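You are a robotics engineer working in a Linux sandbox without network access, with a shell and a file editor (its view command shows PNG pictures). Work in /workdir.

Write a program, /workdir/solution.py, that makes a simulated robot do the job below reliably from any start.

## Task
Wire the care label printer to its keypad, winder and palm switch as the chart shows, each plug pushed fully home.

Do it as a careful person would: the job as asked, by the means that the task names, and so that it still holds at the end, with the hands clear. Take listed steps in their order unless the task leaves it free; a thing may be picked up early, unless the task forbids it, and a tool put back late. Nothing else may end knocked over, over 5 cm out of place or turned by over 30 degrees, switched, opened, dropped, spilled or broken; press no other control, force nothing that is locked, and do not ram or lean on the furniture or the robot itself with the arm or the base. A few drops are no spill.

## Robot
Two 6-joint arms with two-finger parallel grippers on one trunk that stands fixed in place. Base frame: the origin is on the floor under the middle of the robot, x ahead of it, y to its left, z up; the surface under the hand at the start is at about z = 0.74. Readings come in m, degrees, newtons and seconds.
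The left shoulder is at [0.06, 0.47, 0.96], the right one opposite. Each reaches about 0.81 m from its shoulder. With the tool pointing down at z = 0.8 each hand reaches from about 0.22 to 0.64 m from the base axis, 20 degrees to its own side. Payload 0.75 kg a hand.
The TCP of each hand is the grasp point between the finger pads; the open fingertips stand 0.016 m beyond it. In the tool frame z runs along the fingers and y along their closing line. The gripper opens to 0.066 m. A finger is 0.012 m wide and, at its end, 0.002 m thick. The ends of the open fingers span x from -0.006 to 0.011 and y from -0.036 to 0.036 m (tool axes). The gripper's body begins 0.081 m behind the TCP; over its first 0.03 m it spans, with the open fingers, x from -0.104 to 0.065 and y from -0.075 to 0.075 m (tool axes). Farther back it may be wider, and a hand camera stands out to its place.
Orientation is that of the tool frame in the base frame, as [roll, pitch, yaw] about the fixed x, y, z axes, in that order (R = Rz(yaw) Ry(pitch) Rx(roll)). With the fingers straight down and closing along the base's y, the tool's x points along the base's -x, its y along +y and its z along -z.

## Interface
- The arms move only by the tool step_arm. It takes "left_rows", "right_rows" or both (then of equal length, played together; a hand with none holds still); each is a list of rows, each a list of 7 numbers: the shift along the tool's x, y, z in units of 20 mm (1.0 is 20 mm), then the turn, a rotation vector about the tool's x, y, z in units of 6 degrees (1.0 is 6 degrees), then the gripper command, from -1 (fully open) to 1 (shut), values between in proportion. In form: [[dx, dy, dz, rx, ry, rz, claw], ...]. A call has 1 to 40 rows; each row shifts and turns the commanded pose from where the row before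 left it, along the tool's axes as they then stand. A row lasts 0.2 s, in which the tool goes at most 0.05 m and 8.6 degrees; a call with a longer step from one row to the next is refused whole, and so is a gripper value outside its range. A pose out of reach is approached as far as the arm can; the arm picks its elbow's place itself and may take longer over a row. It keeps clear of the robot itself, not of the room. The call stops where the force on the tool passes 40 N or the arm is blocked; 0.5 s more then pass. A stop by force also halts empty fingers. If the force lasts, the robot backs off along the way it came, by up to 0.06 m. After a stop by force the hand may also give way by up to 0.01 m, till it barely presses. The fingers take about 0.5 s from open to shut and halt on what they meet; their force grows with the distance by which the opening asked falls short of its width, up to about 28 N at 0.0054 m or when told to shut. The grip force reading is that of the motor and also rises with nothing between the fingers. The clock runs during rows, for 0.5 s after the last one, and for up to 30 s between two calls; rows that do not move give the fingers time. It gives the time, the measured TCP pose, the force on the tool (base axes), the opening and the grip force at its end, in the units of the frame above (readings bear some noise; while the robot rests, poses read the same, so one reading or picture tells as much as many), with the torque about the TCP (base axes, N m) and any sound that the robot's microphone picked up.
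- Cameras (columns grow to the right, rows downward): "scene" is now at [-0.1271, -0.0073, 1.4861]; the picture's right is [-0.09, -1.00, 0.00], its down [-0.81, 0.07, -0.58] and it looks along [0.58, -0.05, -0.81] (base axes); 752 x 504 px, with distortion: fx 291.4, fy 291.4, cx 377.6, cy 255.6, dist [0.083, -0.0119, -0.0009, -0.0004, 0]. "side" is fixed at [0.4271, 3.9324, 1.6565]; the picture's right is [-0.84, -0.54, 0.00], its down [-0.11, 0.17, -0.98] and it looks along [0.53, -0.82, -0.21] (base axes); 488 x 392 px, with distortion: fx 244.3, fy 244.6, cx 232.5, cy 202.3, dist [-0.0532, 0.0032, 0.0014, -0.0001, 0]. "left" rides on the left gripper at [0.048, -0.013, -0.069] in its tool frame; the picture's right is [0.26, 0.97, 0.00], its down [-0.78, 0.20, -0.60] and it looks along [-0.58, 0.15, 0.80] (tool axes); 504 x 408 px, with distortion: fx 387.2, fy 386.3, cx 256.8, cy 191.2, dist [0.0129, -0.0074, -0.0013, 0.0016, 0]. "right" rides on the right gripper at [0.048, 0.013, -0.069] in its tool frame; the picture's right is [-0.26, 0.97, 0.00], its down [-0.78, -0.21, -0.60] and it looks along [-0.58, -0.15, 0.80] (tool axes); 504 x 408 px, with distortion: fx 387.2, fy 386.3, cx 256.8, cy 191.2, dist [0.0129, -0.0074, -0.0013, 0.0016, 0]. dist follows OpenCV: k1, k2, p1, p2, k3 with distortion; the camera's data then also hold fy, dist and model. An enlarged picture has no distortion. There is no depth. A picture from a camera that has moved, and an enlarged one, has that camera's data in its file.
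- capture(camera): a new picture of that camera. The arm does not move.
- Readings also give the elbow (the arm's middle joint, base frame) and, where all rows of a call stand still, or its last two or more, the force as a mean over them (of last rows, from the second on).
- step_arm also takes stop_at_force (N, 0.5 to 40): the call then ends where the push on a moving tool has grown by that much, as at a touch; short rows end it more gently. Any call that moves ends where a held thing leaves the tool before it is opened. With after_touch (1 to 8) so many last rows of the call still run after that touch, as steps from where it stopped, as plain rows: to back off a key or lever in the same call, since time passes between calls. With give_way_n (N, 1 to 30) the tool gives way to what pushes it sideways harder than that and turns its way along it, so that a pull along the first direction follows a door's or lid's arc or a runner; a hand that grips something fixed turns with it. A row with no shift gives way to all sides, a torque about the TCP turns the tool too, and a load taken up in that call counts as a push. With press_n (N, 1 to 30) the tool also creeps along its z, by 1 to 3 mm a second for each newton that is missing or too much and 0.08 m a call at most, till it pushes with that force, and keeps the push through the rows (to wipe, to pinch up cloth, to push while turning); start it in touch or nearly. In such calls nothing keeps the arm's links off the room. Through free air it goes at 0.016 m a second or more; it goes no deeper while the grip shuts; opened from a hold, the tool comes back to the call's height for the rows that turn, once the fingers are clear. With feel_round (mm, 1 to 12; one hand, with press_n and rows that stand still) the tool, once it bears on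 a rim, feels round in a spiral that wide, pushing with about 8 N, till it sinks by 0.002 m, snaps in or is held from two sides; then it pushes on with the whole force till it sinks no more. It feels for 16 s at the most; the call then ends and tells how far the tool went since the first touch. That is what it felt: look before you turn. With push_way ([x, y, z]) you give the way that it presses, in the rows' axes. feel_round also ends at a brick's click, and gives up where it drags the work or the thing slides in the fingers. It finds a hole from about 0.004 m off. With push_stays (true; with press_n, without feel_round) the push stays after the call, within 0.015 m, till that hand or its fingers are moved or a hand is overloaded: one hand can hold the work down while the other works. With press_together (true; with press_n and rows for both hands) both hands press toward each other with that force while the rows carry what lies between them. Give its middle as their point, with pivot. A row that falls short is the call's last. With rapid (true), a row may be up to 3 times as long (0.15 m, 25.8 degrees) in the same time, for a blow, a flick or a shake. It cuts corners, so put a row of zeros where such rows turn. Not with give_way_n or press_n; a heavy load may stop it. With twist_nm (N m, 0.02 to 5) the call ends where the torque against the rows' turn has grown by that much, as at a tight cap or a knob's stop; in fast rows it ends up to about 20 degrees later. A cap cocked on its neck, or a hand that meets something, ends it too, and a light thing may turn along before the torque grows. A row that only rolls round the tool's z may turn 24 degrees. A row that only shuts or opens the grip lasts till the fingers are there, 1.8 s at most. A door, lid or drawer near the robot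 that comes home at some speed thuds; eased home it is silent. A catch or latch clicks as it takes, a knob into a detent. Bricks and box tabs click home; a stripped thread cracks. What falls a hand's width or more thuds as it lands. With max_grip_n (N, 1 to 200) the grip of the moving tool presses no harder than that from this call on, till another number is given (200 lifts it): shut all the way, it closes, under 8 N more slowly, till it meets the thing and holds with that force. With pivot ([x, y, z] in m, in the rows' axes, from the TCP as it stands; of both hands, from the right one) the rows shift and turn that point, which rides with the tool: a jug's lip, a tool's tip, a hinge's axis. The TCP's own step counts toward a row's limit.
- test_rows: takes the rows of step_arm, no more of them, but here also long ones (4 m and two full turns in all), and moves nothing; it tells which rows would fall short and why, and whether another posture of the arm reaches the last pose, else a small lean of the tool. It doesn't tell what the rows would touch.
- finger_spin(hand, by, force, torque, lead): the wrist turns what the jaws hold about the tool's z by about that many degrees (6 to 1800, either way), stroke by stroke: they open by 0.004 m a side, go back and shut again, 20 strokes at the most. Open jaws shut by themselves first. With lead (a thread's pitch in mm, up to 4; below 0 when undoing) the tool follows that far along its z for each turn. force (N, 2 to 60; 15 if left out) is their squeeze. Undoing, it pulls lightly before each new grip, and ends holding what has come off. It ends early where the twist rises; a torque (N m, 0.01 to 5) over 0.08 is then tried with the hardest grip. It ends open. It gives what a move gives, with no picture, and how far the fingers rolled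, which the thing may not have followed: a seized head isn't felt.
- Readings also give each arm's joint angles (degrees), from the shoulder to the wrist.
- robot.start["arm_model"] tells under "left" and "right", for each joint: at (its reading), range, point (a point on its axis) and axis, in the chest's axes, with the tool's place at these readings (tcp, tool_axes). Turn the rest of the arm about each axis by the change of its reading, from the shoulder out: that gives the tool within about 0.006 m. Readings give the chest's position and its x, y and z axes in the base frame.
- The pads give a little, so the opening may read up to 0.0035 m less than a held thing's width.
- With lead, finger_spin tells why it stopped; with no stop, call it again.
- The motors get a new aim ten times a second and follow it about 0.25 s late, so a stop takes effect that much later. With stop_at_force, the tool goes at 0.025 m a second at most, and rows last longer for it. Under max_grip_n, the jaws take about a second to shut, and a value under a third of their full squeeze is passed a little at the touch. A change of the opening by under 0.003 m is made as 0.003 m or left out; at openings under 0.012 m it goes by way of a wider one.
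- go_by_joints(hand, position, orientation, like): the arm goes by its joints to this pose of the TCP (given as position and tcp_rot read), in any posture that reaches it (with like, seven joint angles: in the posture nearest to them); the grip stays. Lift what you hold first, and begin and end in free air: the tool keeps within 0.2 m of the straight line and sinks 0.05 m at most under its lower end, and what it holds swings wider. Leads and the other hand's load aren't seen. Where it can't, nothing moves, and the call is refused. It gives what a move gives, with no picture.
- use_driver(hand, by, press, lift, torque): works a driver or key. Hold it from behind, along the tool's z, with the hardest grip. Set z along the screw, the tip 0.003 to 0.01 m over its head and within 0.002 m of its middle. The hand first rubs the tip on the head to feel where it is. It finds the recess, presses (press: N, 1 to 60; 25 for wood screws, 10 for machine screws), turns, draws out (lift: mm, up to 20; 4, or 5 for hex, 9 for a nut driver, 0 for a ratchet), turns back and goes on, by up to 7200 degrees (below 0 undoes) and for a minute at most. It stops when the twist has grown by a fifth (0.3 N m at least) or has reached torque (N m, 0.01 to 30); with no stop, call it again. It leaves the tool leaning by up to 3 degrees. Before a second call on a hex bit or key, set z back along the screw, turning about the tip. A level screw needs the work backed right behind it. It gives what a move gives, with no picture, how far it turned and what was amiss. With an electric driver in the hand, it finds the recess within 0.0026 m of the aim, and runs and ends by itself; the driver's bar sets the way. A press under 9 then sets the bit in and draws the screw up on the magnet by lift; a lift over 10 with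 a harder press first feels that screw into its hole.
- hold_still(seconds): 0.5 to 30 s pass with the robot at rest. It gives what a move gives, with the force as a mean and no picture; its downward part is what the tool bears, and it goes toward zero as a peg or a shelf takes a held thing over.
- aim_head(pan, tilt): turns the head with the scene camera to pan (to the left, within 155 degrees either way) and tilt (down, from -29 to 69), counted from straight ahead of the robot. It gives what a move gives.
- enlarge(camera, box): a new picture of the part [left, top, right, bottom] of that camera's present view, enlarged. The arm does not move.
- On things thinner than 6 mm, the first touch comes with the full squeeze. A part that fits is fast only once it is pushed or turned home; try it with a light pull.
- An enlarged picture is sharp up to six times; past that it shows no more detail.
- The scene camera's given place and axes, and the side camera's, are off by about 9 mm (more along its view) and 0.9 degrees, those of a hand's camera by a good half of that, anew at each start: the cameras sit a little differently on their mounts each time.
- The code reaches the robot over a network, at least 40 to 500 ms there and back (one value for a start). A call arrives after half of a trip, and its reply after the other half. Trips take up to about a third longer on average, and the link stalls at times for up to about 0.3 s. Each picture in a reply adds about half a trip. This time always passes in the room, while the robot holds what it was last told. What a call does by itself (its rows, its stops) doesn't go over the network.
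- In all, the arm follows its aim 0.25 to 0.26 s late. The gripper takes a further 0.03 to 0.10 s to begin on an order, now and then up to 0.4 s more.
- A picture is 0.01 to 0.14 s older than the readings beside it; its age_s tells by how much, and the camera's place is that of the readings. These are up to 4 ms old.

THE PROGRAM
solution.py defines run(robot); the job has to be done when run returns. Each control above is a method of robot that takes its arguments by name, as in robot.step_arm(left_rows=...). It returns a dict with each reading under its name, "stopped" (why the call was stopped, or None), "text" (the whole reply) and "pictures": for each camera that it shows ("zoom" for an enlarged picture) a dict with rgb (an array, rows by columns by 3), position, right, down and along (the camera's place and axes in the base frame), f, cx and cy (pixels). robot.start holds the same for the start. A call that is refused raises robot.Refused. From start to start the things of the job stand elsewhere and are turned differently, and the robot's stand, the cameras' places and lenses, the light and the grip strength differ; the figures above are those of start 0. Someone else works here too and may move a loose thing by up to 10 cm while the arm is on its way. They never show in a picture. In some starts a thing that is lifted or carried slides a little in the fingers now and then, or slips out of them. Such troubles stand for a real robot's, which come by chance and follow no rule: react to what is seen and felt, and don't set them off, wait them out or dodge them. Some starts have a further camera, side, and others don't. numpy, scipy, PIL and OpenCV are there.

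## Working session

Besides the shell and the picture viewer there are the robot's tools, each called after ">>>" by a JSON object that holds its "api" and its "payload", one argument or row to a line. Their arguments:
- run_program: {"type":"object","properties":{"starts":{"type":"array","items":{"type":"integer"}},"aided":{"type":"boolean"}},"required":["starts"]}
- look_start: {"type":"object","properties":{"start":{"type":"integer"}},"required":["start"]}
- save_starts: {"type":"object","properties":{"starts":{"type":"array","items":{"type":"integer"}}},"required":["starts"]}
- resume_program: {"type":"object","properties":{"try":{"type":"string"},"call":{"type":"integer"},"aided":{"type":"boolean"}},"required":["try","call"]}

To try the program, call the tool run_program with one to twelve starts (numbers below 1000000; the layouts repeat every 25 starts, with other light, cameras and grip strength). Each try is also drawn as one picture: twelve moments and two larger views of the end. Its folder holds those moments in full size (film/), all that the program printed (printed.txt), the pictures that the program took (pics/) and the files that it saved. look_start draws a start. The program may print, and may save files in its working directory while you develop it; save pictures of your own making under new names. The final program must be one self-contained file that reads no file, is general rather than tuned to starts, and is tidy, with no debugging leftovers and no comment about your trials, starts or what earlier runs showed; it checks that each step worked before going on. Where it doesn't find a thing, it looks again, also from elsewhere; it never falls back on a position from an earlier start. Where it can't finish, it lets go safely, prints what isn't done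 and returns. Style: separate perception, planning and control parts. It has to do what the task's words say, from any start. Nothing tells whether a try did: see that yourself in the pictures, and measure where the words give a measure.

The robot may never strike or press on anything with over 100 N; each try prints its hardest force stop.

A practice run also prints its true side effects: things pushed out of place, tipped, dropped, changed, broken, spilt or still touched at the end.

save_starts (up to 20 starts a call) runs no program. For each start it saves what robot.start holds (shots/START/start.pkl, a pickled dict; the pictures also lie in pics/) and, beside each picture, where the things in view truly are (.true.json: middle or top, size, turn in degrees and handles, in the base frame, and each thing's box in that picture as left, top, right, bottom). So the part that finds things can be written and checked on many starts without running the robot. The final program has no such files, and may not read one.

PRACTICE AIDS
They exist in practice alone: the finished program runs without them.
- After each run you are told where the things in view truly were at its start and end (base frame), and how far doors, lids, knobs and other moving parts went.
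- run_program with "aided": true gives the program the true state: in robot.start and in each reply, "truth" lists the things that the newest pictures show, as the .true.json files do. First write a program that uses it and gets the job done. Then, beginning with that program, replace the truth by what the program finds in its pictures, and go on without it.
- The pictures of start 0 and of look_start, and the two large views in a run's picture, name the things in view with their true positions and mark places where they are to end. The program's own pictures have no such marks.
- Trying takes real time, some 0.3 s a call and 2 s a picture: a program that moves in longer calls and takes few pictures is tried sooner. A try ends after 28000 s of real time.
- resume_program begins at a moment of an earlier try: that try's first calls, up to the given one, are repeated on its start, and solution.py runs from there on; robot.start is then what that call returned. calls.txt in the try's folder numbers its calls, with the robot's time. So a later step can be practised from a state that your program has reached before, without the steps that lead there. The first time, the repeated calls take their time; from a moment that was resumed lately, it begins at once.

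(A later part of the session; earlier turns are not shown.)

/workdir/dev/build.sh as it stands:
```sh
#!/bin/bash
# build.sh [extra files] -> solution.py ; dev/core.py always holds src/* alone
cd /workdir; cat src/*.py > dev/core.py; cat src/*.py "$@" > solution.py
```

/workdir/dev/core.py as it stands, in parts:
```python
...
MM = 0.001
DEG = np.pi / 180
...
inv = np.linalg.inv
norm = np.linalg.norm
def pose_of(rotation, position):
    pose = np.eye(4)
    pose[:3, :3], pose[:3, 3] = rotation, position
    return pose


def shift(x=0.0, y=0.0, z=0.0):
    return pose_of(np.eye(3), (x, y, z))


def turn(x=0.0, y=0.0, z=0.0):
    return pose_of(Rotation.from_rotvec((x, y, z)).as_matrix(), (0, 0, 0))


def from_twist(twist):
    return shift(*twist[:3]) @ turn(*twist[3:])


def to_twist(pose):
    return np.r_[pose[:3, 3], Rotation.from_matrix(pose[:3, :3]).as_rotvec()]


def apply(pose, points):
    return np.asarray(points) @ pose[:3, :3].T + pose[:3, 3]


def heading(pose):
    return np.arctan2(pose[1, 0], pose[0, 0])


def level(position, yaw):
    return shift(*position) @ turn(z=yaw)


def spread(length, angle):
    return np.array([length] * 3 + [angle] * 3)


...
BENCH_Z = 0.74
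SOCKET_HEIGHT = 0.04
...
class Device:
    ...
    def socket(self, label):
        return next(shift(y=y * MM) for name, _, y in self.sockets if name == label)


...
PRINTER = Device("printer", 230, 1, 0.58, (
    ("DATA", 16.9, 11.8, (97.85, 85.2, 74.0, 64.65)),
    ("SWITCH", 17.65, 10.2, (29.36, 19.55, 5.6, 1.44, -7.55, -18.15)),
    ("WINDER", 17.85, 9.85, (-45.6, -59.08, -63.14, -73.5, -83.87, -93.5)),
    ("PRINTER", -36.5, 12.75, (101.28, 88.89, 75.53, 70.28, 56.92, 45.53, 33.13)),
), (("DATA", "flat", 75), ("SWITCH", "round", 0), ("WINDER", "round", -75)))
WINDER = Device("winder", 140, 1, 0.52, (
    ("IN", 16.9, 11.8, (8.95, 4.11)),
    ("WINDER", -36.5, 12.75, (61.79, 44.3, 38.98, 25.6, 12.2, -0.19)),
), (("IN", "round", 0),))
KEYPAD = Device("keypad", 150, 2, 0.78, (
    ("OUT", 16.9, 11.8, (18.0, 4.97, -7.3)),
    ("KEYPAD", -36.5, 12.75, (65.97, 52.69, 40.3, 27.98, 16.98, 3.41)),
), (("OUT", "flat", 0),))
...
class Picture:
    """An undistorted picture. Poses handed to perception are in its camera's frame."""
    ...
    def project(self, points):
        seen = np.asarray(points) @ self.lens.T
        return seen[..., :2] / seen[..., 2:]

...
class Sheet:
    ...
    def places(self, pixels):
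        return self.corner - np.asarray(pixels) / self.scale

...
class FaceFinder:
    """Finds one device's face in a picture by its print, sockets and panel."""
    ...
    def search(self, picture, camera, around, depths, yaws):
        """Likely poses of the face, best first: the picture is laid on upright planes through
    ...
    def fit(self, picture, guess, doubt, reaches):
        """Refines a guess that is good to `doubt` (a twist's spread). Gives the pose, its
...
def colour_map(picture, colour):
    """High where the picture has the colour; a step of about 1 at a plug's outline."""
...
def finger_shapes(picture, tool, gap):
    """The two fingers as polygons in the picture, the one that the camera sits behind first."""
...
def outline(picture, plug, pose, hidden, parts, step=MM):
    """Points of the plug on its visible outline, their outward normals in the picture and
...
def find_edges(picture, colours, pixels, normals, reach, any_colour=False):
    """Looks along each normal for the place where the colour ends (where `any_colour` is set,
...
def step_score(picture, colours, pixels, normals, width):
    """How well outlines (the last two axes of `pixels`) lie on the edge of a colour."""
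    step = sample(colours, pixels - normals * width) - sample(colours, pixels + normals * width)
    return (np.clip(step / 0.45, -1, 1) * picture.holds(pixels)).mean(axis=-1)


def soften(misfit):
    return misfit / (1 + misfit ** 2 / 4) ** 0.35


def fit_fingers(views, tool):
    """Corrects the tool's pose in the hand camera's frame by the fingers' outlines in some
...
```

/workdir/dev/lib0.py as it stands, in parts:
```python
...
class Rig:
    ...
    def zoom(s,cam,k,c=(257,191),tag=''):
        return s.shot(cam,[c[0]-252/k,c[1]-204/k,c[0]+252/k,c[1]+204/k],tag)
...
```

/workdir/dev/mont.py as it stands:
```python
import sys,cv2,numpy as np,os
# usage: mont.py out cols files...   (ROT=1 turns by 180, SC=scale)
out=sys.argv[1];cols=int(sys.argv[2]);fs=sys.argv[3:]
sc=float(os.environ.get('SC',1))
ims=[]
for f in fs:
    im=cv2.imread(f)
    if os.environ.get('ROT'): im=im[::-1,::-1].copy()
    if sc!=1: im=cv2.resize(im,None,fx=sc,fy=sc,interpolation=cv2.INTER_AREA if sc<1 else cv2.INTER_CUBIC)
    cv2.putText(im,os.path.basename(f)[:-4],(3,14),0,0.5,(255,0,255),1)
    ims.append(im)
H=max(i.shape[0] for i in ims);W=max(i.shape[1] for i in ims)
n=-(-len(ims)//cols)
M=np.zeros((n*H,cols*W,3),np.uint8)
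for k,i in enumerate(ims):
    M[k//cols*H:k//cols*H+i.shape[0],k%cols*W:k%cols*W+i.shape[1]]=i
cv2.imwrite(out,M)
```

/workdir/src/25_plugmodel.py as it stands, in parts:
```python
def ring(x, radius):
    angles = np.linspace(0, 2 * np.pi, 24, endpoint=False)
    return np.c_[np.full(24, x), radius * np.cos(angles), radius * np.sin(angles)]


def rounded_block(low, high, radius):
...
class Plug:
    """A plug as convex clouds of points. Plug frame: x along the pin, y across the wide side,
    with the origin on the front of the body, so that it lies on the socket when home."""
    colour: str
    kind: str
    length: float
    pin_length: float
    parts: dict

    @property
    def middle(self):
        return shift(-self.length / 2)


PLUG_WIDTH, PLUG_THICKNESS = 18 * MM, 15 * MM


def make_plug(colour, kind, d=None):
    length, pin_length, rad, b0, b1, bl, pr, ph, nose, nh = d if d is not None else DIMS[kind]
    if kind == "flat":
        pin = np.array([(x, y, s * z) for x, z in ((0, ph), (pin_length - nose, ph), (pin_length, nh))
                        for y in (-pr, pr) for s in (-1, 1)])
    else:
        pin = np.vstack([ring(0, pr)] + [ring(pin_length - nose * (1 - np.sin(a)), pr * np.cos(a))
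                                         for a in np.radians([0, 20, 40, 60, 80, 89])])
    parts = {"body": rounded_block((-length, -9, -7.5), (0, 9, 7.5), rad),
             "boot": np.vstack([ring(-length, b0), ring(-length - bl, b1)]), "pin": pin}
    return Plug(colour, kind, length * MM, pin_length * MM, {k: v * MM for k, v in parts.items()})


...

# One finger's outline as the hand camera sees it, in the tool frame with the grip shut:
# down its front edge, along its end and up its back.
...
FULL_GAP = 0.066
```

```bash
cd /workdir; cut -c1-220 runs/006_start2/printed.txt | head -40; grep delta runs/006_start[34]/printed.txt | cut -c1-260; python3 - <<'E'
import sys;sys.path.insert(0,'dev')
import pickle,cv2,numpy as np
ims=[]
for s in range(15):
    st=pickle.load(open(f'shots/{s}/start.pkl','rb'))
    im=st['pictures']['right']['rgb'][::-1,::-1,::-1].copy();cv2.putText(im,str(s),(5,25),0,1,(255,0,255),2)
    ims.append(cv2.resize(im,None,fx=.6,fy=.6,interpolation=cv2.INTER_AREA))
cv2.imwrite('v/a.png',np.vstack([np.hstack(ims[i:i+5]) for i in (0,5,10)]))
E
```

```text
left t 2.2 cmd [0.35 0.2  0.98] err [-1.1 -1.2 -2.8] [-0.1  0.9  0.3] [6.4, -8.3, 0.3] 0.066 None
right t 5.8 cmd [ 0.42 -0.15  0.84] err [-0.8 -3.7  0. ] [-0.7  0.4 -0.3] [-5.2, -6.3, 2.2] 0.066 None
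J 0 cmd [1.   1.04 1.08 1.12 1.16 1.2  1.24 1.28 1.32 1.36 1.4  1.44 1.48 1.52 1.56 1.6  1.64 1.68 1.72 1.76 1.8  1.84 1.88 1.92 1.96]
 q    [1.   0.98 1.01 1.03 1.03 1.   1.02 1.04 1.05 1.1  1.12 1.29 1.35 1.36 1.37 1.37 1.64 1.65 1.66 1.67 1.72 1.74 1.8  1.8  1.9 ]
 others sd [0.32 0.05 0.12 0.13 0.15 0.21]
 step mm [0.24 0.14 0.22 0.17 0.73 0.22 0.2  0.33 0.2  0.22 1.92 0.78 0.1  0.1  0.   1.77 0.1  0.37 0.1  0.46 0.92 0.66 0.17 0.85]
J 1 cmd [2.   2.05 2.1  2.15 2.2  2.25 2.3  2.35 2.4  2.45 2.5  2.55 2.6  2.65 2.7  2.75 2.8  2.85 2.9  2.95 3.   3.05 3.1  3.15 3.2 ]
 q    [1.88 2.11 2.17 2.18 2.19 2.21 2.26 2.24 2.27 2.28 2.28 2.47 2.48 2.5  2.51 2.62 2.61 2.73 2.89 2.89 2.9  2.9  3.04 3.06 3.06]
 others sd [0.02 0.33 0.05 0.07 0.16 0.17]
 step mm [1.54 0.92 0.17 0.1  0.14 0.3  0.52 0.42 0.14 0.14 1.22 0.1  0.2  0.37 0.73 0.17 1.64 2.21 0.   0.1  0.   0.83 0.14 0.54]
J 2 cmd [1.5  1.55 1.6  1.65 1.7  1.75 1.8  1.85 1.9  1.95 2.   2.05 2.1  2.15 2.2  2.25 2.3  2.35 2.4  2.45 2.5  2.55 2.6  2.65 2.7 ]
 q    [0.74 0.91 0.95 1.17 1.19 1.22 1.22 1.24 1.3  1.32 1.33 1.27 1.29 1.54 1.48 1.5  1.63 1.67 1.85 2.   2.04 2.03 2.13 2.13 2.1 ]
 others sd [0.01 0.11 0.4  0.12 0.19 0.13]
 step mm [0.65 0.2  1.16 0.1  0.17 1.52 0.1  0.1  0.1  0.14 0.24 0.1  1.1  0.24 0.1  0.36 0.14 0.97 0.71 2.05 0.51 0.1  0.   0.28]
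J 4 cmd [1.5 1.6 1.7 1.8 1.9 2.  2.1 2.2 2.3 2.4 2.5 2.6 2.7 2.8 2.9 3.  3.1 3.2 3.3 3.4 3.5 3.6 3.7 3.8 3.9]
 q    [1.25 1.25 1.33 1.39 2.2  2.24 2.15 2.27 2.27 2.34 2.33 2.34 2.34 2.29 3.29 3.34 3.3  3.33 3.34 3.34 3.36 3.36 3.35 3.82 3.84]
 others sd [0.04 0.04 0.18 0.1  0.79 0.15]
 step mm [0.49 0.47 0.35 1.75 0.24 0.17 0.22 0.   0.45 0.1  0.1  0.   0.33 3.11 0.24 0.24 0.22 0.1  0.17 0.1  0.   0.1  1.26 0.14]
[0.3, -0.35, 0.85] [ 34.94  -8.54 147.93 -26.08  26.4   56.92] delta [ 0.24  0.39 -0.39 -0.11  0.18  0.47] first [ 0.2   0.39 -0.46  0.09  0.24  0.31] sd [0.12 0.12 0.13 0.29 0.2  0.34]
[0.45, -0.38, 0.82] [ 15.63  15.32 123.51 -13.91  22.48  27.58] delta [ 0.11  0.64 -0.43  0.1   0.18  0.09] first [ 0.15  0.67 -0.5  -0.05  0.35  0.29] sd [0.1  0.05 0.06 0.3  0.16 0.37]
[0.42, -0.15, 0.84] [ 47.64  26.76  98.54 -21.68  43.04  62.02] delta [ 0.16  0.77 -0.42  0.15  0.21  0.2 ] first [ 0.16  0.82 -0.5   0.15  0.29  0.18] sd [0.06 0.08 0.17 0.17 0.25 0.21]
[0.42, -0.03, 0.84] [ 56.45  43.23  68.29 -19.45  58.65  65.16] delta [ 0.12  0.89 -0.47  0.25  0.32  0.12] first [ 0.    0.86 -0.48  0.25  0.28  0.06] sd [0.1  0.13 0.21 0.09 0.23 0.09]
right hand would fall short: row 1 (row 1: the arm is stretched; short by 0.141 m and 0.0 degrees; no clear posture reaches the last pose from here)
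time: 132.3
left_position: [0.3482, 0.2003, 0.9807]
left_tcp_rot: [-179.5, 19.7, -179.9]
left_ft_force: [0.6, 0.3, -0.6]
left_wrist_torque: [-0.01, -0.02, 0.0]
left_finger_gap: 0.066
left_grasp_force: 0.0
left_joint angles: [50.5, 0.3, 0.0, 107.3, -17.1, 60.3, 57.4]
left_elbow: [0.0991, 0.4231, 1.2599]
right_position: [0.4176, -0.1519, 0.845]
right_tcp_rot: [-178.6, 18.9, -179.7]
right_ft_force: [7.6, 8.2, -3.2]
right_wrist_torque: [-0.19, 0.04, -0.01]
right_finger_gap: 0.066
right_grasp_force: 0.1
right_joint angles: [47.7, 26.5, 0.0, 97.6, -20.8, 45.8, 60.9]
right_elbow: [0.186, -0.332, 1.2021]
runs/006_start3/printed.txt:[0.3, -0.35, 0.85] [ 34.94  -8.56 147.95 -26.07  26.4   56.92] delta [ 0.24  0.33 -0.39 -0.11  0.38  0.5 ] first [ 0.19  0.2  -0.35  0.28  0.45  0.13] sd [0.23 0.19 0.11 0.51 0.24 0.65]
runs/006_start3/printed.txt:[0.45, -0.38, 0.82] [ 15.62  15.31 123.54 -13.91  22.48  27.57] delta [ 0.19  0.66 -0.4   0.09  0.18  0.24] first [ 0.12  0.7  -0.36  0.21  0.09  0.2 ] sd [0.13 0.12 0.08 0.26 0.19 0.29]
runs/006_start3/printed.txt:[0.42, -0.15, 0.84] [ 47.64  26.74  98.55 -21.68  43.05  62.03] delta [ 0.14  0.76 -0.4   0.25  0.23  0.14] first [ 0.14  0.8  -0.4   0.21  0.25  0.31] sd [0.12 0.08 0.21 0.21 0.25 0.25]
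runs/006_start3/printed.txt:[0.42, -0.03, 0.84] [ 56.45  43.22  68.29 -19.45  58.65  65.17] delta [ 0.02  1.06 -0.75  0.29  0.38 -0.03] first [-0.01  1.16 -0.91  0.24  0.39  0.14] sd [0.09 0.27 0.36 0.13 0.19 0.22]
runs/006_start4/printed.txt:[0.3, -0.35, 0.85] [ 34.94  -8.55 147.94 -26.08  26.39  56.92] delta [ 0.23  0.49 -0.5  -0.05  0.32  0.44] first [ 0.19  0.56 -0.54  0.07  0.26  0.48] sd [0.11 0.15 0.1  0.24 0.12 0.28]
runs/006_start4/printed.txt:[0.45, -0.38, 0.82] [ 15.63  15.32 123.52 -13.92  22.48  27.58] delta [ 0.15  0.63 -0.47  0.04  0.33  0.26] first [ 0.19  0.66 -0.56  0.15  0.44  0.28] sd [0.08 0.12 0.14 0.32 0.17 0.33]
runs/006_start4/printed.txt:[0.42, -0.15, 0.84] [ 47.64  26.75  98.54 -21.68  43.04  62.03] delta [ 0.15  0.72 -0.41  0.2   0.27  0.23] first [ 0.12  0.79 -0.5   0.22  0.38  0.3 ] sd [0.08 0.1  0.2  0.23 0.15 0.24]
runs/006_start4/printed.txt:[0.42, -0.03, 0.84] [ 56.45  43.24  68.27 -19.46  58.65  65.16] delta [ 0.15  0.92 -0.49  0.19  0.28  0.21] first [-0.03  0.91 -0.43  0.26  0.16  0.15] sd [0.15 0.1  0.17 0.09 0.18 0.16]
```

View /workdir/v/a.png

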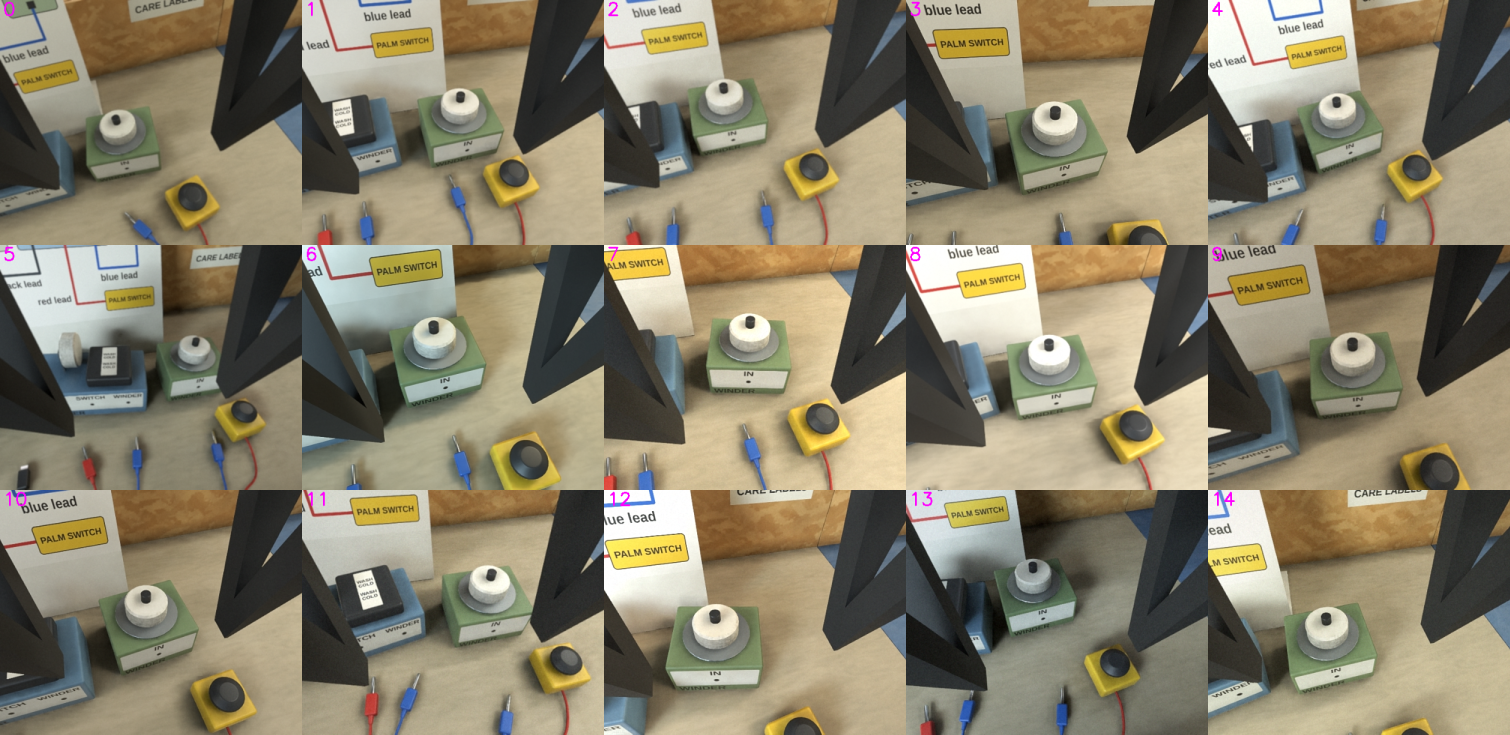

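```bash
cd /workdir; python3 - <<'E'
s=open('src/25_plugmodel.py').read()
a=s.index('def make_plug');b=s.index("# One finger's outline")
s=s[:a]+'''def make_plug(colour, kind):
    if kind == "flat":
        pin = np.array([(x, y, side * z) for x, z in ((0, 2.3), (6.8, 2.3), (9, 0.5))
                        for y in (-6, 6) for side in (-1, 1)])
    else:
        pin = np.vstack([ring(0, 3)] + [ring(27 + 3 * np.sin(a), 3 * np.cos(a))
                                        for a in np.radians([0, 20, 40, 60, 80, 89])])
    parts = {"body": rounded_block((-34, -9, -7.5), (0, 9, 7.5), 2.6),
             "boot": np.vstack([ring(-34, 4.45), ring(-46, 2.95)]), "pin": pin}
    return Plug(colour, kind, pin[:, 0].max() * MM, {k: v * MM for k, v in parts.items()})


BLACK, RED, BLUE = make_plug("black", "flat"), make_plug("red", "round"), make_plug("blue", "round")

'''+s[b:]
s=s.replace('''    length: float
    pin_length: float
    parts: dict

    @property
    def middle(self):
        return shift(-self.length / 2)


PLUG_WIDTH, PLUG_THICKNESS = 18 * MM, 15 * MM
''','''    pin_length: float
    parts: dict


PLUG_WIDTH, PLUG_THICKNESS = 18 * MM, 15 * MM
PLUG_MIDDLE = shift(-17 * MM)
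''')
open('src/25_plugmodel.py','w').write(s)
E
cat > src/45_plugfit.py <<'E'


def fit_plug(picture, plug, guess, doubt, hidden, search):
    """Refines a plug's pose, which is good to `doubt` (a twist's spread at its middle) but for
    up to `search` metres across the picture. Gives the pose and the share of the visible
    outline that agrees with it."""
    colours = colour_map(picture, plug.colour)
    guess = guess @ PLUG_MIDDLE
    scale = picture.f * MM / guess[2, 3]

    def posed(twist):
        return guess @ from_twist(twist) @ inv(PLUG_MIDDLE)

    twist = np.zeros(6)
    points, normals, _ = outline(picture, plug, posed(twist), hidden, ("body", "boot"))
    if len(points) < 15:
        return posed(twist), 0.0
    steps = np.arange(-search, search + MM / 2, 0.7 * MM)
    up = np.argmin(doubt[:3])
    grid = np.insert(np.array(list(itertools.product(steps, steps))), up, 0, axis=1)
    pixels = picture.project(apply(posed(twist), points + grid[:, None]))
    scores = step_score(picture, colours, pixels, normals, 1.0 + 0.7 * scale)
    twist[:3] = grid[(scores - 0.01 * norm(grid / doubt[:3], axis=1)).argmax()]
    for reach, parts in ((2.5, ("body", "boot")), (1.5, ("body", "boot")),
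                         (1.0, ("body", "boot", "pin")), (0.7, ("body", "boot", "pin"))):
        points, normals, pin = outline(picture, plug, posed(twist), hidden, parts)
        if len(points) < 15:
            return posed(twist), 0.0
        found, clear = find_edges(picture, colours, picture.project(apply(posed(twist), points)),
                                  normals, max(2.0, reach * scale), pin)
        slack = max(0.5, 0.25 * reach * scale)

        def misfit(twist):
            off = ((picture.project(apply(posed(twist), points)) - found) * normals).sum(axis=1)
            return np.r_[soften(off * clear / slack) / 2, twist / doubt]

        solved = least_squares(misfit, twist, x_scale=doubt, max_nfev=15)
        twist = solved.x
    return posed(twist), (clear & (np.abs(solved.fun[:-6]) < 0.9))[~pin].mean()


def lying_at(x, y, yaw):
    """The pose of a plug that lies flat on the bench with its middle at x, y."""
    return level((x, y, BENCH_Z + PLUG_THICKNESS / 2), yaw) @ inv(PLUG_MIDDLE)


ON_BENCH = np.array([5 * MM, 5 * MM, 2 * MM, 2 * DEG, 2 * DEG, 10 * DEG])


def find_plugs(picture, camera, plug, hidden):
    """The plugs of one kind that lie on the bench, as (pose in the base frame, share of the
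    outline that agrees): patches of the plug's colour and size are tried in all directions."""
    colours = colour_map(picture, plug.colour)
    bench = np.median(colours)
    top_view = np.array([[MM, 0, 0.1], [0, MM, -0.7], [0, 0, BENCH_Z + 0.01], [0, 0, 1]])
    warp = picture.lens @ inv(camera)[:3] @ top_view
    masked = colours.copy()
    for polygon in hidden:
        cv2.fillConvexPoly(masked, np.int32(polygon), float(bench))
    above = cv2.warpPerspective(masked, warp, (600, 1200), borderValue=float(bench),
                                flags=cv2.INTER_LINEAR | cv2.WARP_INVERSE_MAP)
    thick = cv2.morphologyEx(above, cv2.MORPH_OPEN, disc(11))
    alone = thick - cv2.morphologyEx(thick, cv2.MORPH_OPEN, disc(35))
    _, _, stats, middles = cv2.connectedComponentsWithStats(np.uint8(alone > 0.35))
    found = []
    for area, middle in zip(stats[1:, cv2.CC_STAT_AREA], middles[1:]):
        if not 250 < area < 2200:
            continue
        x, y = (top_view @ np.r_[middle, 1])[:2]
        tried = []
        for yaw in np.arange(0, 360, 12) * DEG:
            pose = inv(camera) @ lying_at(x, y, yaw)
            points, normals, _ = outline(picture, plug, pose, [], ("body", "boot"), 2 * MM)
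            if len(points) < 30:
                continue
            grid = np.array(list(itertools.product(range(-6, 7, 2), range(-4, 5, 2), [0]))) * MM
            pixels = picture.project(apply(pose, points + grid[:, None]))
            scores = step_score(picture, colours, pixels, normals, 1.5 * picture.f * MM / pose[2, 3])
            tried.append((scores.max(), pose @ shift(*grid[scores.argmax()])))
        fits = [fit_plug(picture, plug, pose, ON_BENCH, hidden, 2 * MM)
                for score, pose in sorted(tried, key=lambda t: -t[0])[:4] if score > 0.4]
        if fits:
            pose, share = max(fits, key=lambda f: f[1])
            found.append((camera @ pose, share))
    return [(pose, share) for pose, share in found if share > 0.6]


def disc(size):
    return cv2.getStructuringElement(cv2.MORPH_ELLIPSE, (size, size))


E
cat > src/50_calibration.py <<'E'
# ======================================================================================
# Estimation: where the hand and the devices truly are
# ======================================================================================

class Kinematics:
    """One arm as its motors read it."""

    USED = [0, 1, 3, 4, 5, 6]

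    def __init__(self, model, chest):
        self.home = np.radians(model["at"])[self.USED]
        self.limits = np.radians(model["range"])[self.USED]
        axes = np.array(model["axis"])[self.USED] @ chest[:3, :3].T
        self.axes = axes / norm(axes, axis=1, keepdims=True)
        self.points = apply(chest, np.array(model["point"])[self.USED])
        tool_axes = Rotation.from_matrix(np.transpose(model["tool_axes"])).as_matrix()
        self.tool = chest @ pose_of(tool_axes, model["tcp"])

    def chain(self, joints):
        """The tool's pose, and each joint's axis and a point on it."""
        pose, axes, points = np.eye(4), [], []
        for axis, point, angle in zip(self.axes, self.points, joints - self.home):
            axes.append(pose[:3, :3] @ axis)
            points.append(apply(pose, point))
            rotation = cv2.Rodrigues(axis * angle)[0]
            pose = pose @ pose_of(rotation, point - rotation @ point)
        return pose @ self.tool, np.array(axes), np.array(points)

    def forward(self, joints):
        return self.chain(joints)[0]

    def jacobian(self, joints, point):
        _, axes, points = self.chain(joints)
        return np.vstack([np.cross(axes, point - points).T, axes.T])

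    def inverse(self, goal, joints):
        """The joints nearest to the given ones that reach a pose, or None."""
        for _ in range(40):
            pose = self.forward(joints)
            error = np.r_[goal[:3, 3] - pose[:3, 3], to_twist(goal @ inv(pose))[3:]]
            if np.abs(error).max() < 1e-6:
                inside = (self.limits[:, 0] < joints) & (joints < self.limits[:, 1])
                return joints if inside.all() else None
            slope = self.jacobian(joints, pose[:3, 3])
            step = np.linalg.solve(slope.T @ slope + 1e-6 * np.eye(6), slope.T @ error)
            joints = joints + step / max(1, np.abs(step).max() / 0.3)
        return None


class Calibration:
    """A Kalman filter over one arm's joint offsets and sag, its camera's mount, the bench's
    height and the devices' places. Each sight of a device's face refines them all."""

    OFFSETS, SAG, MOUNT, BENCH = slice(0, 6), slice(6, 9), slice(9, 15), 15

    def __init__(self, kinematics, fingers):
        self.kinematics = kinematics
        self.fingers = fingers      # the tool's pose in the camera's frame
        doubt = np.r_[[1.5 * DEG] * 6, [4 * DEG] * 3, spread(MM, 0.4 * DEG), MM]
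        self.state, self.covariance = np.zeros(len(doubt)), np.diag(doubt ** 2)
        self.slots = {}
        self.last_joints = None

    def _bend(self, joints, state):
        pose, axes, points = self.kinematics.chain(joints)
        levers = np.cross(axes, points[4] - points)[:, 2]
        levers[4] = np.cross(axes[4], pose[:3, 3] - points[4])[2]
        bend = state[self.OFFSETS].copy()
        bend[[1, 2, 4]] += levers[[1, 2, 4]] * state[self.SAG]
        return bend

    def _camera(self, joints, state):
        tool = self.kinematics.forward(joints + self._bend(joints, state))
        return shift(z=state[self.BENCH]) @ tool @ inv(self.fingers) @ from_twist(state[self.MOUNT])

    def _face(self, device, state):
        x, y, yaw = state[self.slots[device]]
        return level((x, y, BENCH_Z + SOCKET_HEIGHT), yaw)

    def camera(self, joints):
        return self._camera(joints, self.state)

    def face(self, device):
        return self._face(device, self.state)

    def joints_for(self, tool, near):
        """The joint readings at which the tool truly has a pose, or None."""
        mount = inv(self.fingers) @ from_twist(self.state[self.MOUNT])
        bent = self.kinematics.inverse(
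            shift(z=-self.state[self.BENCH]) @ tool @ inv(self.fingers) @ inv(mount), near)
        return None if bent is None else bent - self._bend(bent - self._bend(bent, self.state),
                                                           self.state)

    def place(self, device, face):
        """Takes a device to stand at about this pose, wherever it stood before."""
        if device not in self.slots:
            self.slots[device] = slice(len(self.state), len(self.state) + 3)
            self.state = np.r_[self.state, 0, 0, 0]
            self.covariance = np.pad(self.covariance, (0, 3))
        slot = self.slots[device]
        self.state[slot] = face[0, 3], face[1, 3], heading(face)
        self.covariance[slot, :] = self.covariance[:, slot] = 0
        self.covariance[slot, slot] = np.diag([0.03, 0.03, 10 * DEG]) ** 2

    def observe(self, joints, device, seen, information):
        """Takes in a face's pose in the camera's frame. Gives how unexpected it was."""
        if self.last_joints is not None:
            drift = (0.12 * DEG) ** 2 * (0.02 + norm(joints - self.last_joints))
            self.covariance[self.OFFSETS, self.OFFSETS] += drift * np.eye(6)
        self.last_joints = joints
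        noise = inv(information) + np.diag(spread(0.15 * MM, 0.15 * DEG) ** 2)

        def misfit(state):
            return to_twist(inv(seen) @ inv(self._camera(joints, state)) @ self._face(device, state))

        state = self.state
        for _ in range(3):
            error = misfit(state)
            slope = np.array([misfit(state + step) - error
                              for step in 1e-6 * np.eye(len(state))]).T / 1e-6
            error = error + slope @ (self.state - state)
            weight = inv(slope @ self.covariance @ slope.T + noise)
            gain = self.covariance @ slope.T @ weight
            state = self.state - gain @ error
        self.state = state
        self.covariance = self.covariance - gain @ slope @ self.covariance
        self.covariance = (self.covariance + self.covariance.T) / 2
        return np.sqrt(error @ weight @ error)


E
cat > src/60_arm.py <<'E'
# ======================================================================================
# Control: one arm with its gripper and camera
# ======================================================================================

class Trouble(Exception):
    """A step did not work."""


def between(start, goal, share):
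    step = to_twist(inv(start) @ goal)
    return start @ from_twist(step * share)


class Arm:
    """Moves the tool to true poses. The joints trail their command by their friction, so the
    command is made to lead each joint in the direction that it has to go."""

    def __init__(self, robot, side):
        self.robot, self.side = robot, side
        start = robot.start
        chest = pose_of(np.eye(3), np.round(start["chest position"], 3))
        self.kinematics = Kinematics(start["arm_model"][side], chest)
        self._read(start)
        view = start["pictures"][side]
        axes = Rotation.from_matrix(np.transpose([view["right"], view["down"], view["along"]]))
        camera = pose_of(axes.as_matrix(), view["position"])
        self.calibration = Calibration(self.kinematics,
                                       inv(camera) @ self.kinematics.forward(self.joints))
        self.view_size = np.array(np.shape(view["rgb"])[1::-1])
        self.view_lens = view["f"], np.array([view["cx"], view["cy"]])
        self.lead = np.zeros(6)     # by how much the command is ahead of the joints
        self.opening = FULL_GAP

    def _read(self, reply):
        side = self.side
        rotation = Rotation.from_euler("xyz", reply[side + "_tcp_rot"], degrees=True).as_matrix()
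        rounded = np.radians(reply[side + "_joint angles"])[Kinematics.USED]
        exact = self.kinematics.inverse(pose_of(rotation, reply[side + "_position"]), rounded)
        self.joints = rounded if exact is None else exact
        self.gap = reply[side + "_finger_gap"]
        self.force = np.array(reply[side + "_ft_force"])

    @property
    def camera(self):
        return self.calibration.camera(self.joints)

    @property
    def tool(self):
        return self.camera @ self.calibration.fingers

    def look(self, zoom=1.0, at=None):
        """A picture, enlarged round a point of the base frame."""
        middle = self.view_size / 2
        if at is not None:
            point = apply(inv(self.camera), at)
            middle = self.view_lens[0] * point[:2] / point[2] + self.view_lens[1]
        half = self.view_size / 2 / zoom
        middle = np.clip(middle, half, self.view_size - half)
        box = [int(round(edge)) for edge in np.r_[middle - half, middle + half]]
        return Picture(self.robot.enlarge(camera=self.side, box=box)["pictures"]["zoom"])

    def friction(self, joints):
        """By how much each joint trails a slowly moving command."""
        shoulder = np.clip(0.48 + 0.0105 * joints[1] / DEG, 0.35, 1.1)
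        return np.array([0.15, shoulder, 0.43, 0.18, 0.25, 0.22]) * DEG

    def play(self, commands, **options):
        """Commands a series of joint angles, a row for each. Gives why it was stopped, if so."""
        poses = [self.kinematics.forward(q) for q in [self.joints + self.lead, *commands]]
        claw = 1 - 2 * self.opening / FULL_GAP
        rows = [[*map(float, to_twist(inv(a) @ b) / spread(0.02, 6 * DEG)), claw]
                for a, b in zip(poses, poses[1:])]
        reply = self.robot.step_arm(**{self.side + "_rows": rows}, **options)
        self._read(reply)
        self.lead = np.zeros(6) if reply["stopped"] else commands[-1] - self.joints
        return reply["stopped"]

    def route(self, goal, step=0.03):
        """The joints along the straight way to a pose, slowing toward its ends, or None."""
        start, joints = self.tool, [self.joints]
        way = to_twist(inv(start) @ goal)
        count = int(min(38, np.ceil(1.5 * max(norm(way[:3]) / step, norm(way[3:]) / (6 * DEG)))))
        for share in np.linspace(0, 1, max(count, 2) + 1)[1:]:
            pose = between(start, goal, share * share * (3 - 2 * share))
            joints.append(self.calibration.joints_for(pose, joints[-1]))
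            if joints[-1] is None:
                return None
        return np.array(joints)

    def follow(self, route, **options):
        lead, commands = self.lead, []
        for before, joints in zip(route, route[1:]):
            friction = self.friction(joints)
            lead = np.clip(lead + 30 * (joints - before), -friction, friction)
            commands.append(joints + lead)
        stopped = self.play(commands + commands[-1:], **options)
        if not stopped:
            running = np.abs(route[-1] - route[len(route) // 2]) > 1.0 * DEG
            self.lead = np.where(running, lead, self.lead)
        return stopped

    def move(self, goal, step=0.03):
        route = self.route(goal, step)
        if route is None:
            raise Trouble(f"the {self.side} hand cannot reach a pose")
        stopped = self.follow(route)
        if stopped:
            raise Trouble(f"the {self.side} arm was stopped: {stopped}")

    def settle(self, goal, point, within, tries=12):
        """Brings a point of the tool to `within` (along each of the base's axes) of where it
        is at the goal. The wrist, which moves by jerks, is used only for larger turns."""
        for count in range(tries):
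            tool = self.tool
            here = apply(tool, point)
            error = apply(goal, point) - here
            tilt = to_twist(goal @ inv(tool))[3:]
            upright = norm(tilt) < 1.2 * DEG
            if upright and np.all(np.abs(error) < within):
                return count
            slope = self.kinematics.jacobian(self.joints, here)
            if upright:
                step = np.r_[np.linalg.solve(slope[:3, :3], error), 0, 0, 0]
                step[np.abs(step) * norm(slope[:3], axis=0) < 0.4 * np.min(within)] = 0
            else:
                step = np.linalg.solve(slope.T @ slope + 1e-4 * np.eye(6),
                                       slope.T @ np.r_[error, tilt])
            way, friction = np.sign(step), self.friction(self.joints)
            lead = way * np.maximum(way * self.lead, 0.8 * friction)
            command = self.joints + step + np.where(step == 0, self.lead, lead)
            self.play([between_joints for between_joints in
                       np.linspace(self.joints + self.lead, command, 3)[1:]])
        return tries

    def set_gap(self, opening):
        self.opening = opening
        self.play([self.joints + self.lead] * 4)


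E
cat > dev/exp1.py <<'E'


import pickle
np.set_printoptions(precision=2, suppress=True, linewidth=220)
class Rec:
    def __init__(s, robot):
        s.robot=robot;s.start=robot.start;s.Refused=robot.Refused;s.n=0;s.last=robot.start;s.pics=[];s.extra={}
    def __getattr__(s,name):
        def f(**kw):
            r=getattr(s.robot,name)(**kw);s.n+=1
            if name!='enlarge': s.last=r
            else: s.zoom=r
            return r
        return f
def tw(p): return to_twist(p)/spread(MM,DEG)
def upright(pitch): return turn(y=np.pi-pitch*DEG)
def viewing(arm,target,yaw,pitch,dist):
    cam=inv(arm.calibration.fingers)
    R=level(target,yaw*DEG)@upright(pitch)
    return R@shift(*(-cam[:3,3]-cam[:3,2]*dist))
GRIP_POINT=np.array([2.3,0,12.3])*MM
def grasp_of(pitch): return PLUG_MIDDLE@upright(pitch)@shift(*-GRIP_POINT)
FIND={d:FaceFinder(d) for d in (PRINTER,WINDER,KEYPAD)}
def sight(arm,dev,P=None):
    c=arm.calibration;P=P or arm.look()
    if dev in c.slots:
        g=[inv(arm.camera)@c.face(dev)]
    else:
        g=FIND[dev].search(P,arm.camera,np.array([.53,arm.camera[1,3],.78]),np.arange(-.08,.081,.02),np.radians(np.arange(-36,37,9)))[:4]
    for gg in g:
        r=FIND[dev].fit(P,gg,spread(.01,5*DEG),(6,3,1.2,.8))
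        if r and r[2]>=4:
            if dev not in c.slots: c.place(dev,arm.camera@r[0])
            pre=tw(inv(inv(arm.camera)@c.face(dev))@r[0])
            s=c.observe(arm.joints,dev,r[0],r[1])
            print(' sight',dev.name,r[2],pre,round(s,1),'face',c.face(dev)[:3,3]*1000,heading(c.face(dev))/DEG);return True
    print(' no sight',dev.name)
def save(P,arm,name,plug=None,pose=None):
    im=np.uint8(P.rgb)[...,::-1].copy();im=cv2.resize(im,None,fx=2,fy=2,interpolation=cv2.INTER_CUBIC)
    hid=finger_shapes(P,arm.calibration.fingers,arm.gap)
    for h in hid: cv2.polylines(im,[np.int32(h*2+.5)],True,(255,0,255),1)
    if plug:
        for u in P.project(apply(pose,outline(P,plug,pose,hid,('body','boot','pin'))[0])): cv2.circle(im,tuple(int(round(a*2+.5)) for a in u),1,(0,255,0),-1)
    cv2.imwrite(name+'.png',im)
def run(robot):
    robot=Rec(robot)
    L,R=Arm(robot,'left'),Arm(robot,'right')
    L.move(level((.35,.22,.98),0)@upright(10))
    a=R
    a.move(viewing(a,(.36,-.22,.74),0,-10,.3))
    v=[(a.look(),a.gap)];a.set_gap(.04);v.append((a.look(),a.gap));a.set_gap(FULL_GAP)
    f,sh=fit_fingers(v,a.calibration.fingers);print('fingers',sh,tw(inv(a.calibration.fingers)@f));a.calibration.fingers=f
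    print(robot.zoom.keys())
    for dev,y,yaw,p,d in ((WINDER,-.37,0,20,.27),(PRINTER,-.14,10,25,.27)):
        a.move(viewing(a,(.53,y,.78),yaw,p,d));sight(a,dev)
    face=a.calibration.face(PRINTER)
    for y,yaw,p,d in ((-.03,-10,15,.17),(0.02,15,30,.17),(0,0,20,.12)):
        a.move(viewing(a,apply(face,(0,y,0)),heading(face)/DEG+yaw,p,d));sight(a,PRINTER)
    print(a.calibration.state[:6]/DEG,a.calibration.state[6:9]/DEG,a.calibration.state[9:15]/spread(MM,DEG),a.calibration.state[15]/MM)
    a.move(viewing(a,(.38,-.15,.74),10,-10,.3));P=a.look();hid=finger_shapes(P,f,a.gap)
    for pl in (BLACK,BLUE,RED):
        F=find_plugs(P,a.camera,pl,hid)
        for p,s in F: print(pl.colour,round(s,2),(p@shift((pl.pin_length-.046)/2))[:3,3]*1000,heading(p)/DEG-90)
    plug=RED;pose=F[0][0];G=grasp_of(20)
    a.set_gap(.04)
    for h in (.06,.025):
        pose=lying_at(*(pose@PLUG_MIDDLE)[:2,3],heading(pose))
        a.move(shift(z=h)@pose@G);print('err',tw(inv(shift(z=h)@pose@G)@a.tool))
        P=a.look(1.5,(pose@PLUG_MIDDLE)[:3,3]);p,s=fit_plug(P,plug,inv(a.camera)@pose,ON_BENCH,finger_shapes(P,f,a.gap),6*MM)
        print('plug',s,tw(inv(pose)@a.camera@p));pose=a.camera@p;save(P,a,f'h{int(h*1000)}',plug,p)
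    pose=lying_at(*(pose@PLUG_MIDDLE)[:2,3],heading(pose))
    a.move(shift(z=.004)@pose@G,.01);print('err',tw(inv(pose@G)@a.tool))
    n=a.settle(pose@G,GRIP_POINT,np.array([1.5,1.5,1])*MM);print('settle',n,tw(inv(pose@G)@a.tool))
    P=a.look(1.5,(pose@PLUG_MIDDLE)[:3,3]);p,s=fit_plug(P,plug,inv(a.camera)@pose,ON_BENCH,finger_shapes(P,f,a.gap),3*MM)
    print('plug',s,tw(inv(pose)@a.camera@p));save(P,a,'h0',plug,p)
    a.set_gap(0);print('gap',a.gap,robot.last['right_grasp_force'],robot.n)
    IN=np.array([2*MM,.5*MM,2*MM,1*DEG,3*DEG,1*DEG])
    held=f@inv(G)
    def inhand(name):
        nonlocal held
        P=a.look(1.5,(a.camera@held)[:3,3]);held,s=fit_plug(P,plug,held,IN,finger_shapes(P,f,a.gap+.002),3*MM)
        print('held',name,round(s,2),tw(G@inv(f)@held),a.gap,a.force);save(P,a,name,plug,held)
    inhand('g0')
    a.move(shift(z=.04)@a.tool,.015);inhand('g1')
    sock=a.calibration.face(PRINTER)@PRINTER.socket('SWITCH')
    def goal(d): return sock@shift(-plug.pin_length-d)@inv(held)@f
    tip=lambda: apply(inv(f)@held,(plug.pin_length,0,0))
    off=lambda: tw(inv(sock)@a.camera@held@shift(plug.pin_length))
    a.move(goal(.02),.02);inhand('g2');print('off',off())
    a.move(goal(.005),.005);print('off',off());n=a.settle(goal(.005),tip(),np.array([2,.6,.6])*MM);print('settle',n,off());inhand('g3')
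    print('call',robot.n)
    for i in range(14):
        st=a.follow(a.route(goal(.005-.004*(i+1)),.002)) if i<7 else a.play([a.joints+a.lead+np.linalg.solve(a.kinematics.jacobian(a.joints,a.tool[:3,3]),np.r_[sock[:3,0]*.003,0,0,0])])
        print(i,off(),a.force,a.lead/DEG,st,[l for l in robot.last['text'].split('\n') if 'sound' in l.lower() or 'click' in l.lower()])
        if i%3==1: inhand(f'p{i}')
        if st: break
    inhand('end')
    a.play([a.joints]);a.set_gap(.04);a.move(shift(z=.05)@a.tool);save(a.look(),a,'after');sight(a,PRINTER)
E
dev/build.sh dev/exp1.py; python3 -c "import solution"
```

```text
(no output)
```

>>> {"api": "run_program", "payload": {
  "starts": [1]
}}

```text
start 1: the program ran to its end; ended at 70 s after 60 calls; force stops 1, the hardest at 40 N; side effects: none; picture: runs/007_start1/film.png
truly, at the start (base frame, m): black lead middle [0.351, 0.072, 0.743]; black plug middle [0.423, 0.178, 0.747], turned -80.0 degrees; black plug middle [0.455, -0.004, 0.747], turned -80.0 degrees; blue lead middle [0.358, -0.283, 0.743]; blue plug middle [0.441, -0.195, 0.747], turned -84.0 degrees; blue plug middle [0.457, -0.354, 0.747], turned -84.0 degrees; red lead middle [0.329, -0.295, 0.743]; red plug middle [0.434, -0.131, 0.747], turned -83.0 degrees; palm switch middle [0.454, -0.456, 0.77], turned -83.0 degrees; label winder middle [0.58, -0.387, 0.807], turned -88.0 degrees; label keypad middle [0.566, 0.081, 0.782], turned -96.0 degrees; care label printer middle [0.586, -0.145, 0.82], turned -85.0 degrees
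truly, at the end (base frame, m): black lead middle [0.351, 0.072, 0.743]; black plug middle [0.423, 0.178, 0.747], turned -80.0 degrees; black plug middle [0.455, -0.004, 0.747], turned -80.0 degrees; blue lead middle [0.358, -0.283, 0.743]; blue plug middle [0.441, -0.195, 0.747], turned -84.0 degrees; blue plug middle [0.457, -0.354, 0.747], turned -84.0 degrees; red lead middle [0.363, -0.296, 0.753]; red plug middle [0.508, -0.152, 0.785], turned -85.0 degrees; care label printer middle [0.586, -0.145, 0.82], turned -85.0 degrees; label keypad middle [0.566, 0.081, 0.782], turned -96.0 degrees; label winder middle [0.58, -0.387, 0.807], turned -88.0 degrees; wiring chart middle [0.773, -0.18, 0.935], turned -89.0 degrees; palm switch middle [0.454, -0.456, 0.77], turned -83.0 degrees
1.61 -5.49  0.92 -1.25  0.23]
err [-1.59  3.39 -0.64 -0.36 -0.36 -0.23]
plug 0.9787234042553191 [ 1.51 -0.59 -7.03 -1.33 -1.54  0.46]
err [-1.55  0.49 -4.73  0.01  0.18  0.09]
settle 3 [-0.39  0.43 -0.15  0.13  0.39 -0.1 ]
plug 0.976 [-0.24  0.55 -5.79  0.98 -1.11 -0.24]
gap 0.017 23.0 29
held g0 0.91 [-0.34 -0.04 -5.61  0.43 -1.13 -0.05] 0.017 [ 5.1  4.3 -0.4]
held g1 0.94 [-0.12 -0.05 -5.54  0.8  -1.71  0.09] 0.017 [ 0.1  0.7 -6.5]
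held g2 0.94 [-0.19  0.01 -5.65  1.12 -1.17  0.18] 0.017 [-6.9 -5.3  1.6]
off [-21.18   0.57  -1.49   0.24   1.03   0.05]
off [-5.77  0.21 -0.7   0.02  0.13  0.19]
settle 3 [-5.89  0.45 -0.51 -0.27 -0.06  0.4 ]
held g3 0.94 [-0.   -0.02 -5.8   1.33 -1.46  0.24] 0.017 [2.1 1.7 2.2]
call 39
0 [-1.61  0.91  0.7  -0.08 -0.37  0.15] [-7.2 -5.5  1.9] [-0.38  1.03 -0.75  0.73  0.57 -0.72] None []
1 [ 3.09  1.15  0.32 -0.09 -0.17  0.13] [-7.9 -7.4  1.4] [-0.31  0.82 -0.35  0.45  0.26 -0.41] None []
held p1 0.94 [ 0.02 -0.12 -5.82  1.14 -1.49  0.06] 0.017 [-7.9 -7.4  1.4]
2 [ 3.86  0.84 -0.69 -0.27  0.48 -0.67] [-13.4  -9.    5. ] [-0.54  0.77 -0.19  0.19 -0.64 -1.12] None []
3 [ 3.75  1.78 -3.43  0.13  1.06 -1.27] [-13.8  -8.6   6.5] [-0.73  0.8  -0.6  -0.46 -1.07 -1.59] None []
4 [11.01  1.02 -3.6  -0.11  0.58 -0.13] [-10.6  -6.9   2.2] [-0.44  0.71 -0.66 -0.44 -0.43 -0.46] None []
held p4 0.88 [-0.73 -0.51 -4.43  0.82 -3.55 -1.75] 0.017 [-10.6  -6.9   2.2]
5 [13.59 -0.18 -1.57 -0.27  0.69 -0.72] [-15.1 -11.2   5.5] [-0.54  1.06 -0.43  0.18 -0.42 -0.22] None []
6 [20.26 -0.11 -1.79 -0.01  0.8  -0.37] [-13.3  -8.7   6.4] [-0.19  0.78 -0.27 -0.43 -0.96 -0.18] None []
7 [21.02 -0.15 -2.06 -0.11  0.99 -0.5 ] [-22.  -15.2   7.6] [-0.34  0.95 -0.58 -0.41 -1.08 -0.46] None []
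held p7 0.9 [-0.65 -0.59 -4.28  0.65 -4.32 -1.78] 0.017 [-22.  -15.2   7.6]
8 [21.27 -0.12 -1.93 -0.67  0.51 -0.54] [-25.7 -16.9  10.6] [-0.61  1.05 -0.77 -0.2  -1.51 -0.77] None []
9 [21.7   0.08 -2.36 -0.98  0.9  -0.42] [-30.  -20.6  13.7] [-0.79  1.12 -0.86 -0.24 -1.98 -0.73] None []
10 [21.58 -0.21 -2.69 -1.19  1.29 -0.38] [4.1 2.8 4.5] [0. 0. 0. 0. 0. 0.] stopped in row 1 (right hand): the force on the tool passed its limit at 40 N (the readings are from after the stop); the commanded pose is now the measured one []
held p10 0.9 [-0.92 -0.69 -3.66  0.54 -6.15 -2.2 ] 0.017 [4.1 2.8 4.5]
held end 0.91 [-0.9  -0.71 -3.65  0.48 -6.22 -2.24] 0.017 [4.1 2.8 4.5]
 sight printer 14 [ 0.63  0.12 -0.13 -0.09 -0.02 -0.01] 1.4 face [ 529.59 -155.27  780.  ] 4.471911506341776
```

```bash
cd /workdir; head -22 runs/007_start1/printed.txt; cd runs/007_start1; ROT=1 SC=0.5 python3 ../../dev/mont.py ../../v/a.png 3 h60.png h25.png h0.png g0.png g3.png p1.png p4.png end.png after.png
```

```text
fingers 0.9696969696969697 [-0.48  3.03 -2.78 -0.36  0.04 -0.2 ]
dict_keys(['stopped', 'text', '1.00 times; it has an f, cx and cy of its own', 'pictures'])
 sight winder 9 [ 0.    0.    0.46  1.13  1.48 -0.01] 2.3 face [ 524.66 -392.74  780.  ] 1.9357591094797202
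 sight printer 21 [-0.    0.   -3.89 -0.11  0.15  0.  ] 1.0 face [ 529.34 -154.95  780.  ] 5.285058292758453
 sight printer 15 [ 1.05 -2.79  0.88 -0.01 -0.47 -0.42] 2.1 face [ 528.52 -157.13  780.  ] 4.4504572293358615
 sight printer 19 [-1.45  0.76 -0.18  0.24  0.06  0.17] 1.6 face [ 529.25 -156.44  780.  ] 4.455436399715688
 sight printer 10 [ 0.33 -0.01  0.01  0.01 -0.12  0.05] 0.6 face [ 529.23 -156.43  780.  ] 4.430375237961348
[ 0.05  0.78 -0.22 -1.44 -0.79 -0.52] [ 0.89 -1.55  0.17] [-0.44 -1.1   0.78 -0.63 -0.04  0.  ] -1.1649285618936598
black 0.97 [459.92 -11.37 742.62] -80.39178787865714
blue 1.0 [ 445.27 -201.28  742.29] -85.12231363885687
red 0.97 [ 438.66 -137.33  742.15] -83.54867181249482
err [ 5.24 -4.59  4.4   0.66  0.89  0.19]
plug 1.0 [-0.48  1.61 -5.49  0.92 -1.25  0.23]
err [-1.59  3.39 -0.64 -0.36 -0.36 -0.23]
plug 0.9787234042553191 [ 1.51 -0.59 -7.03 -1.33 -1.54  0.46]
err [-1.55  0.49 -4.73  0.01  0.18  0.09]
settle 3 [-0.39  0.43 -0.15  0.13  0.39 -0.1 ]
plug 0.976 [-0.24  0.55 -5.79  0.98 -1.11 -0.24]
gap 0.017 23.0 29
held g0 0.91 [-0.34 -0.04 -5.61  0.43 -1.13 -0.05] 0.017 [ 5.1  4.3 -0.4]
held g1 0.94 [-0.12 -0.05 -5.54  0.8  -1.71  0.09] 0.017 [ 0.1  0.7 -6.5]
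held g2 0.94 [-0.19  0.01 -5.65  1.12 -1.17  0.18] 0.017 [-6.9 -5.3  1.6]
```

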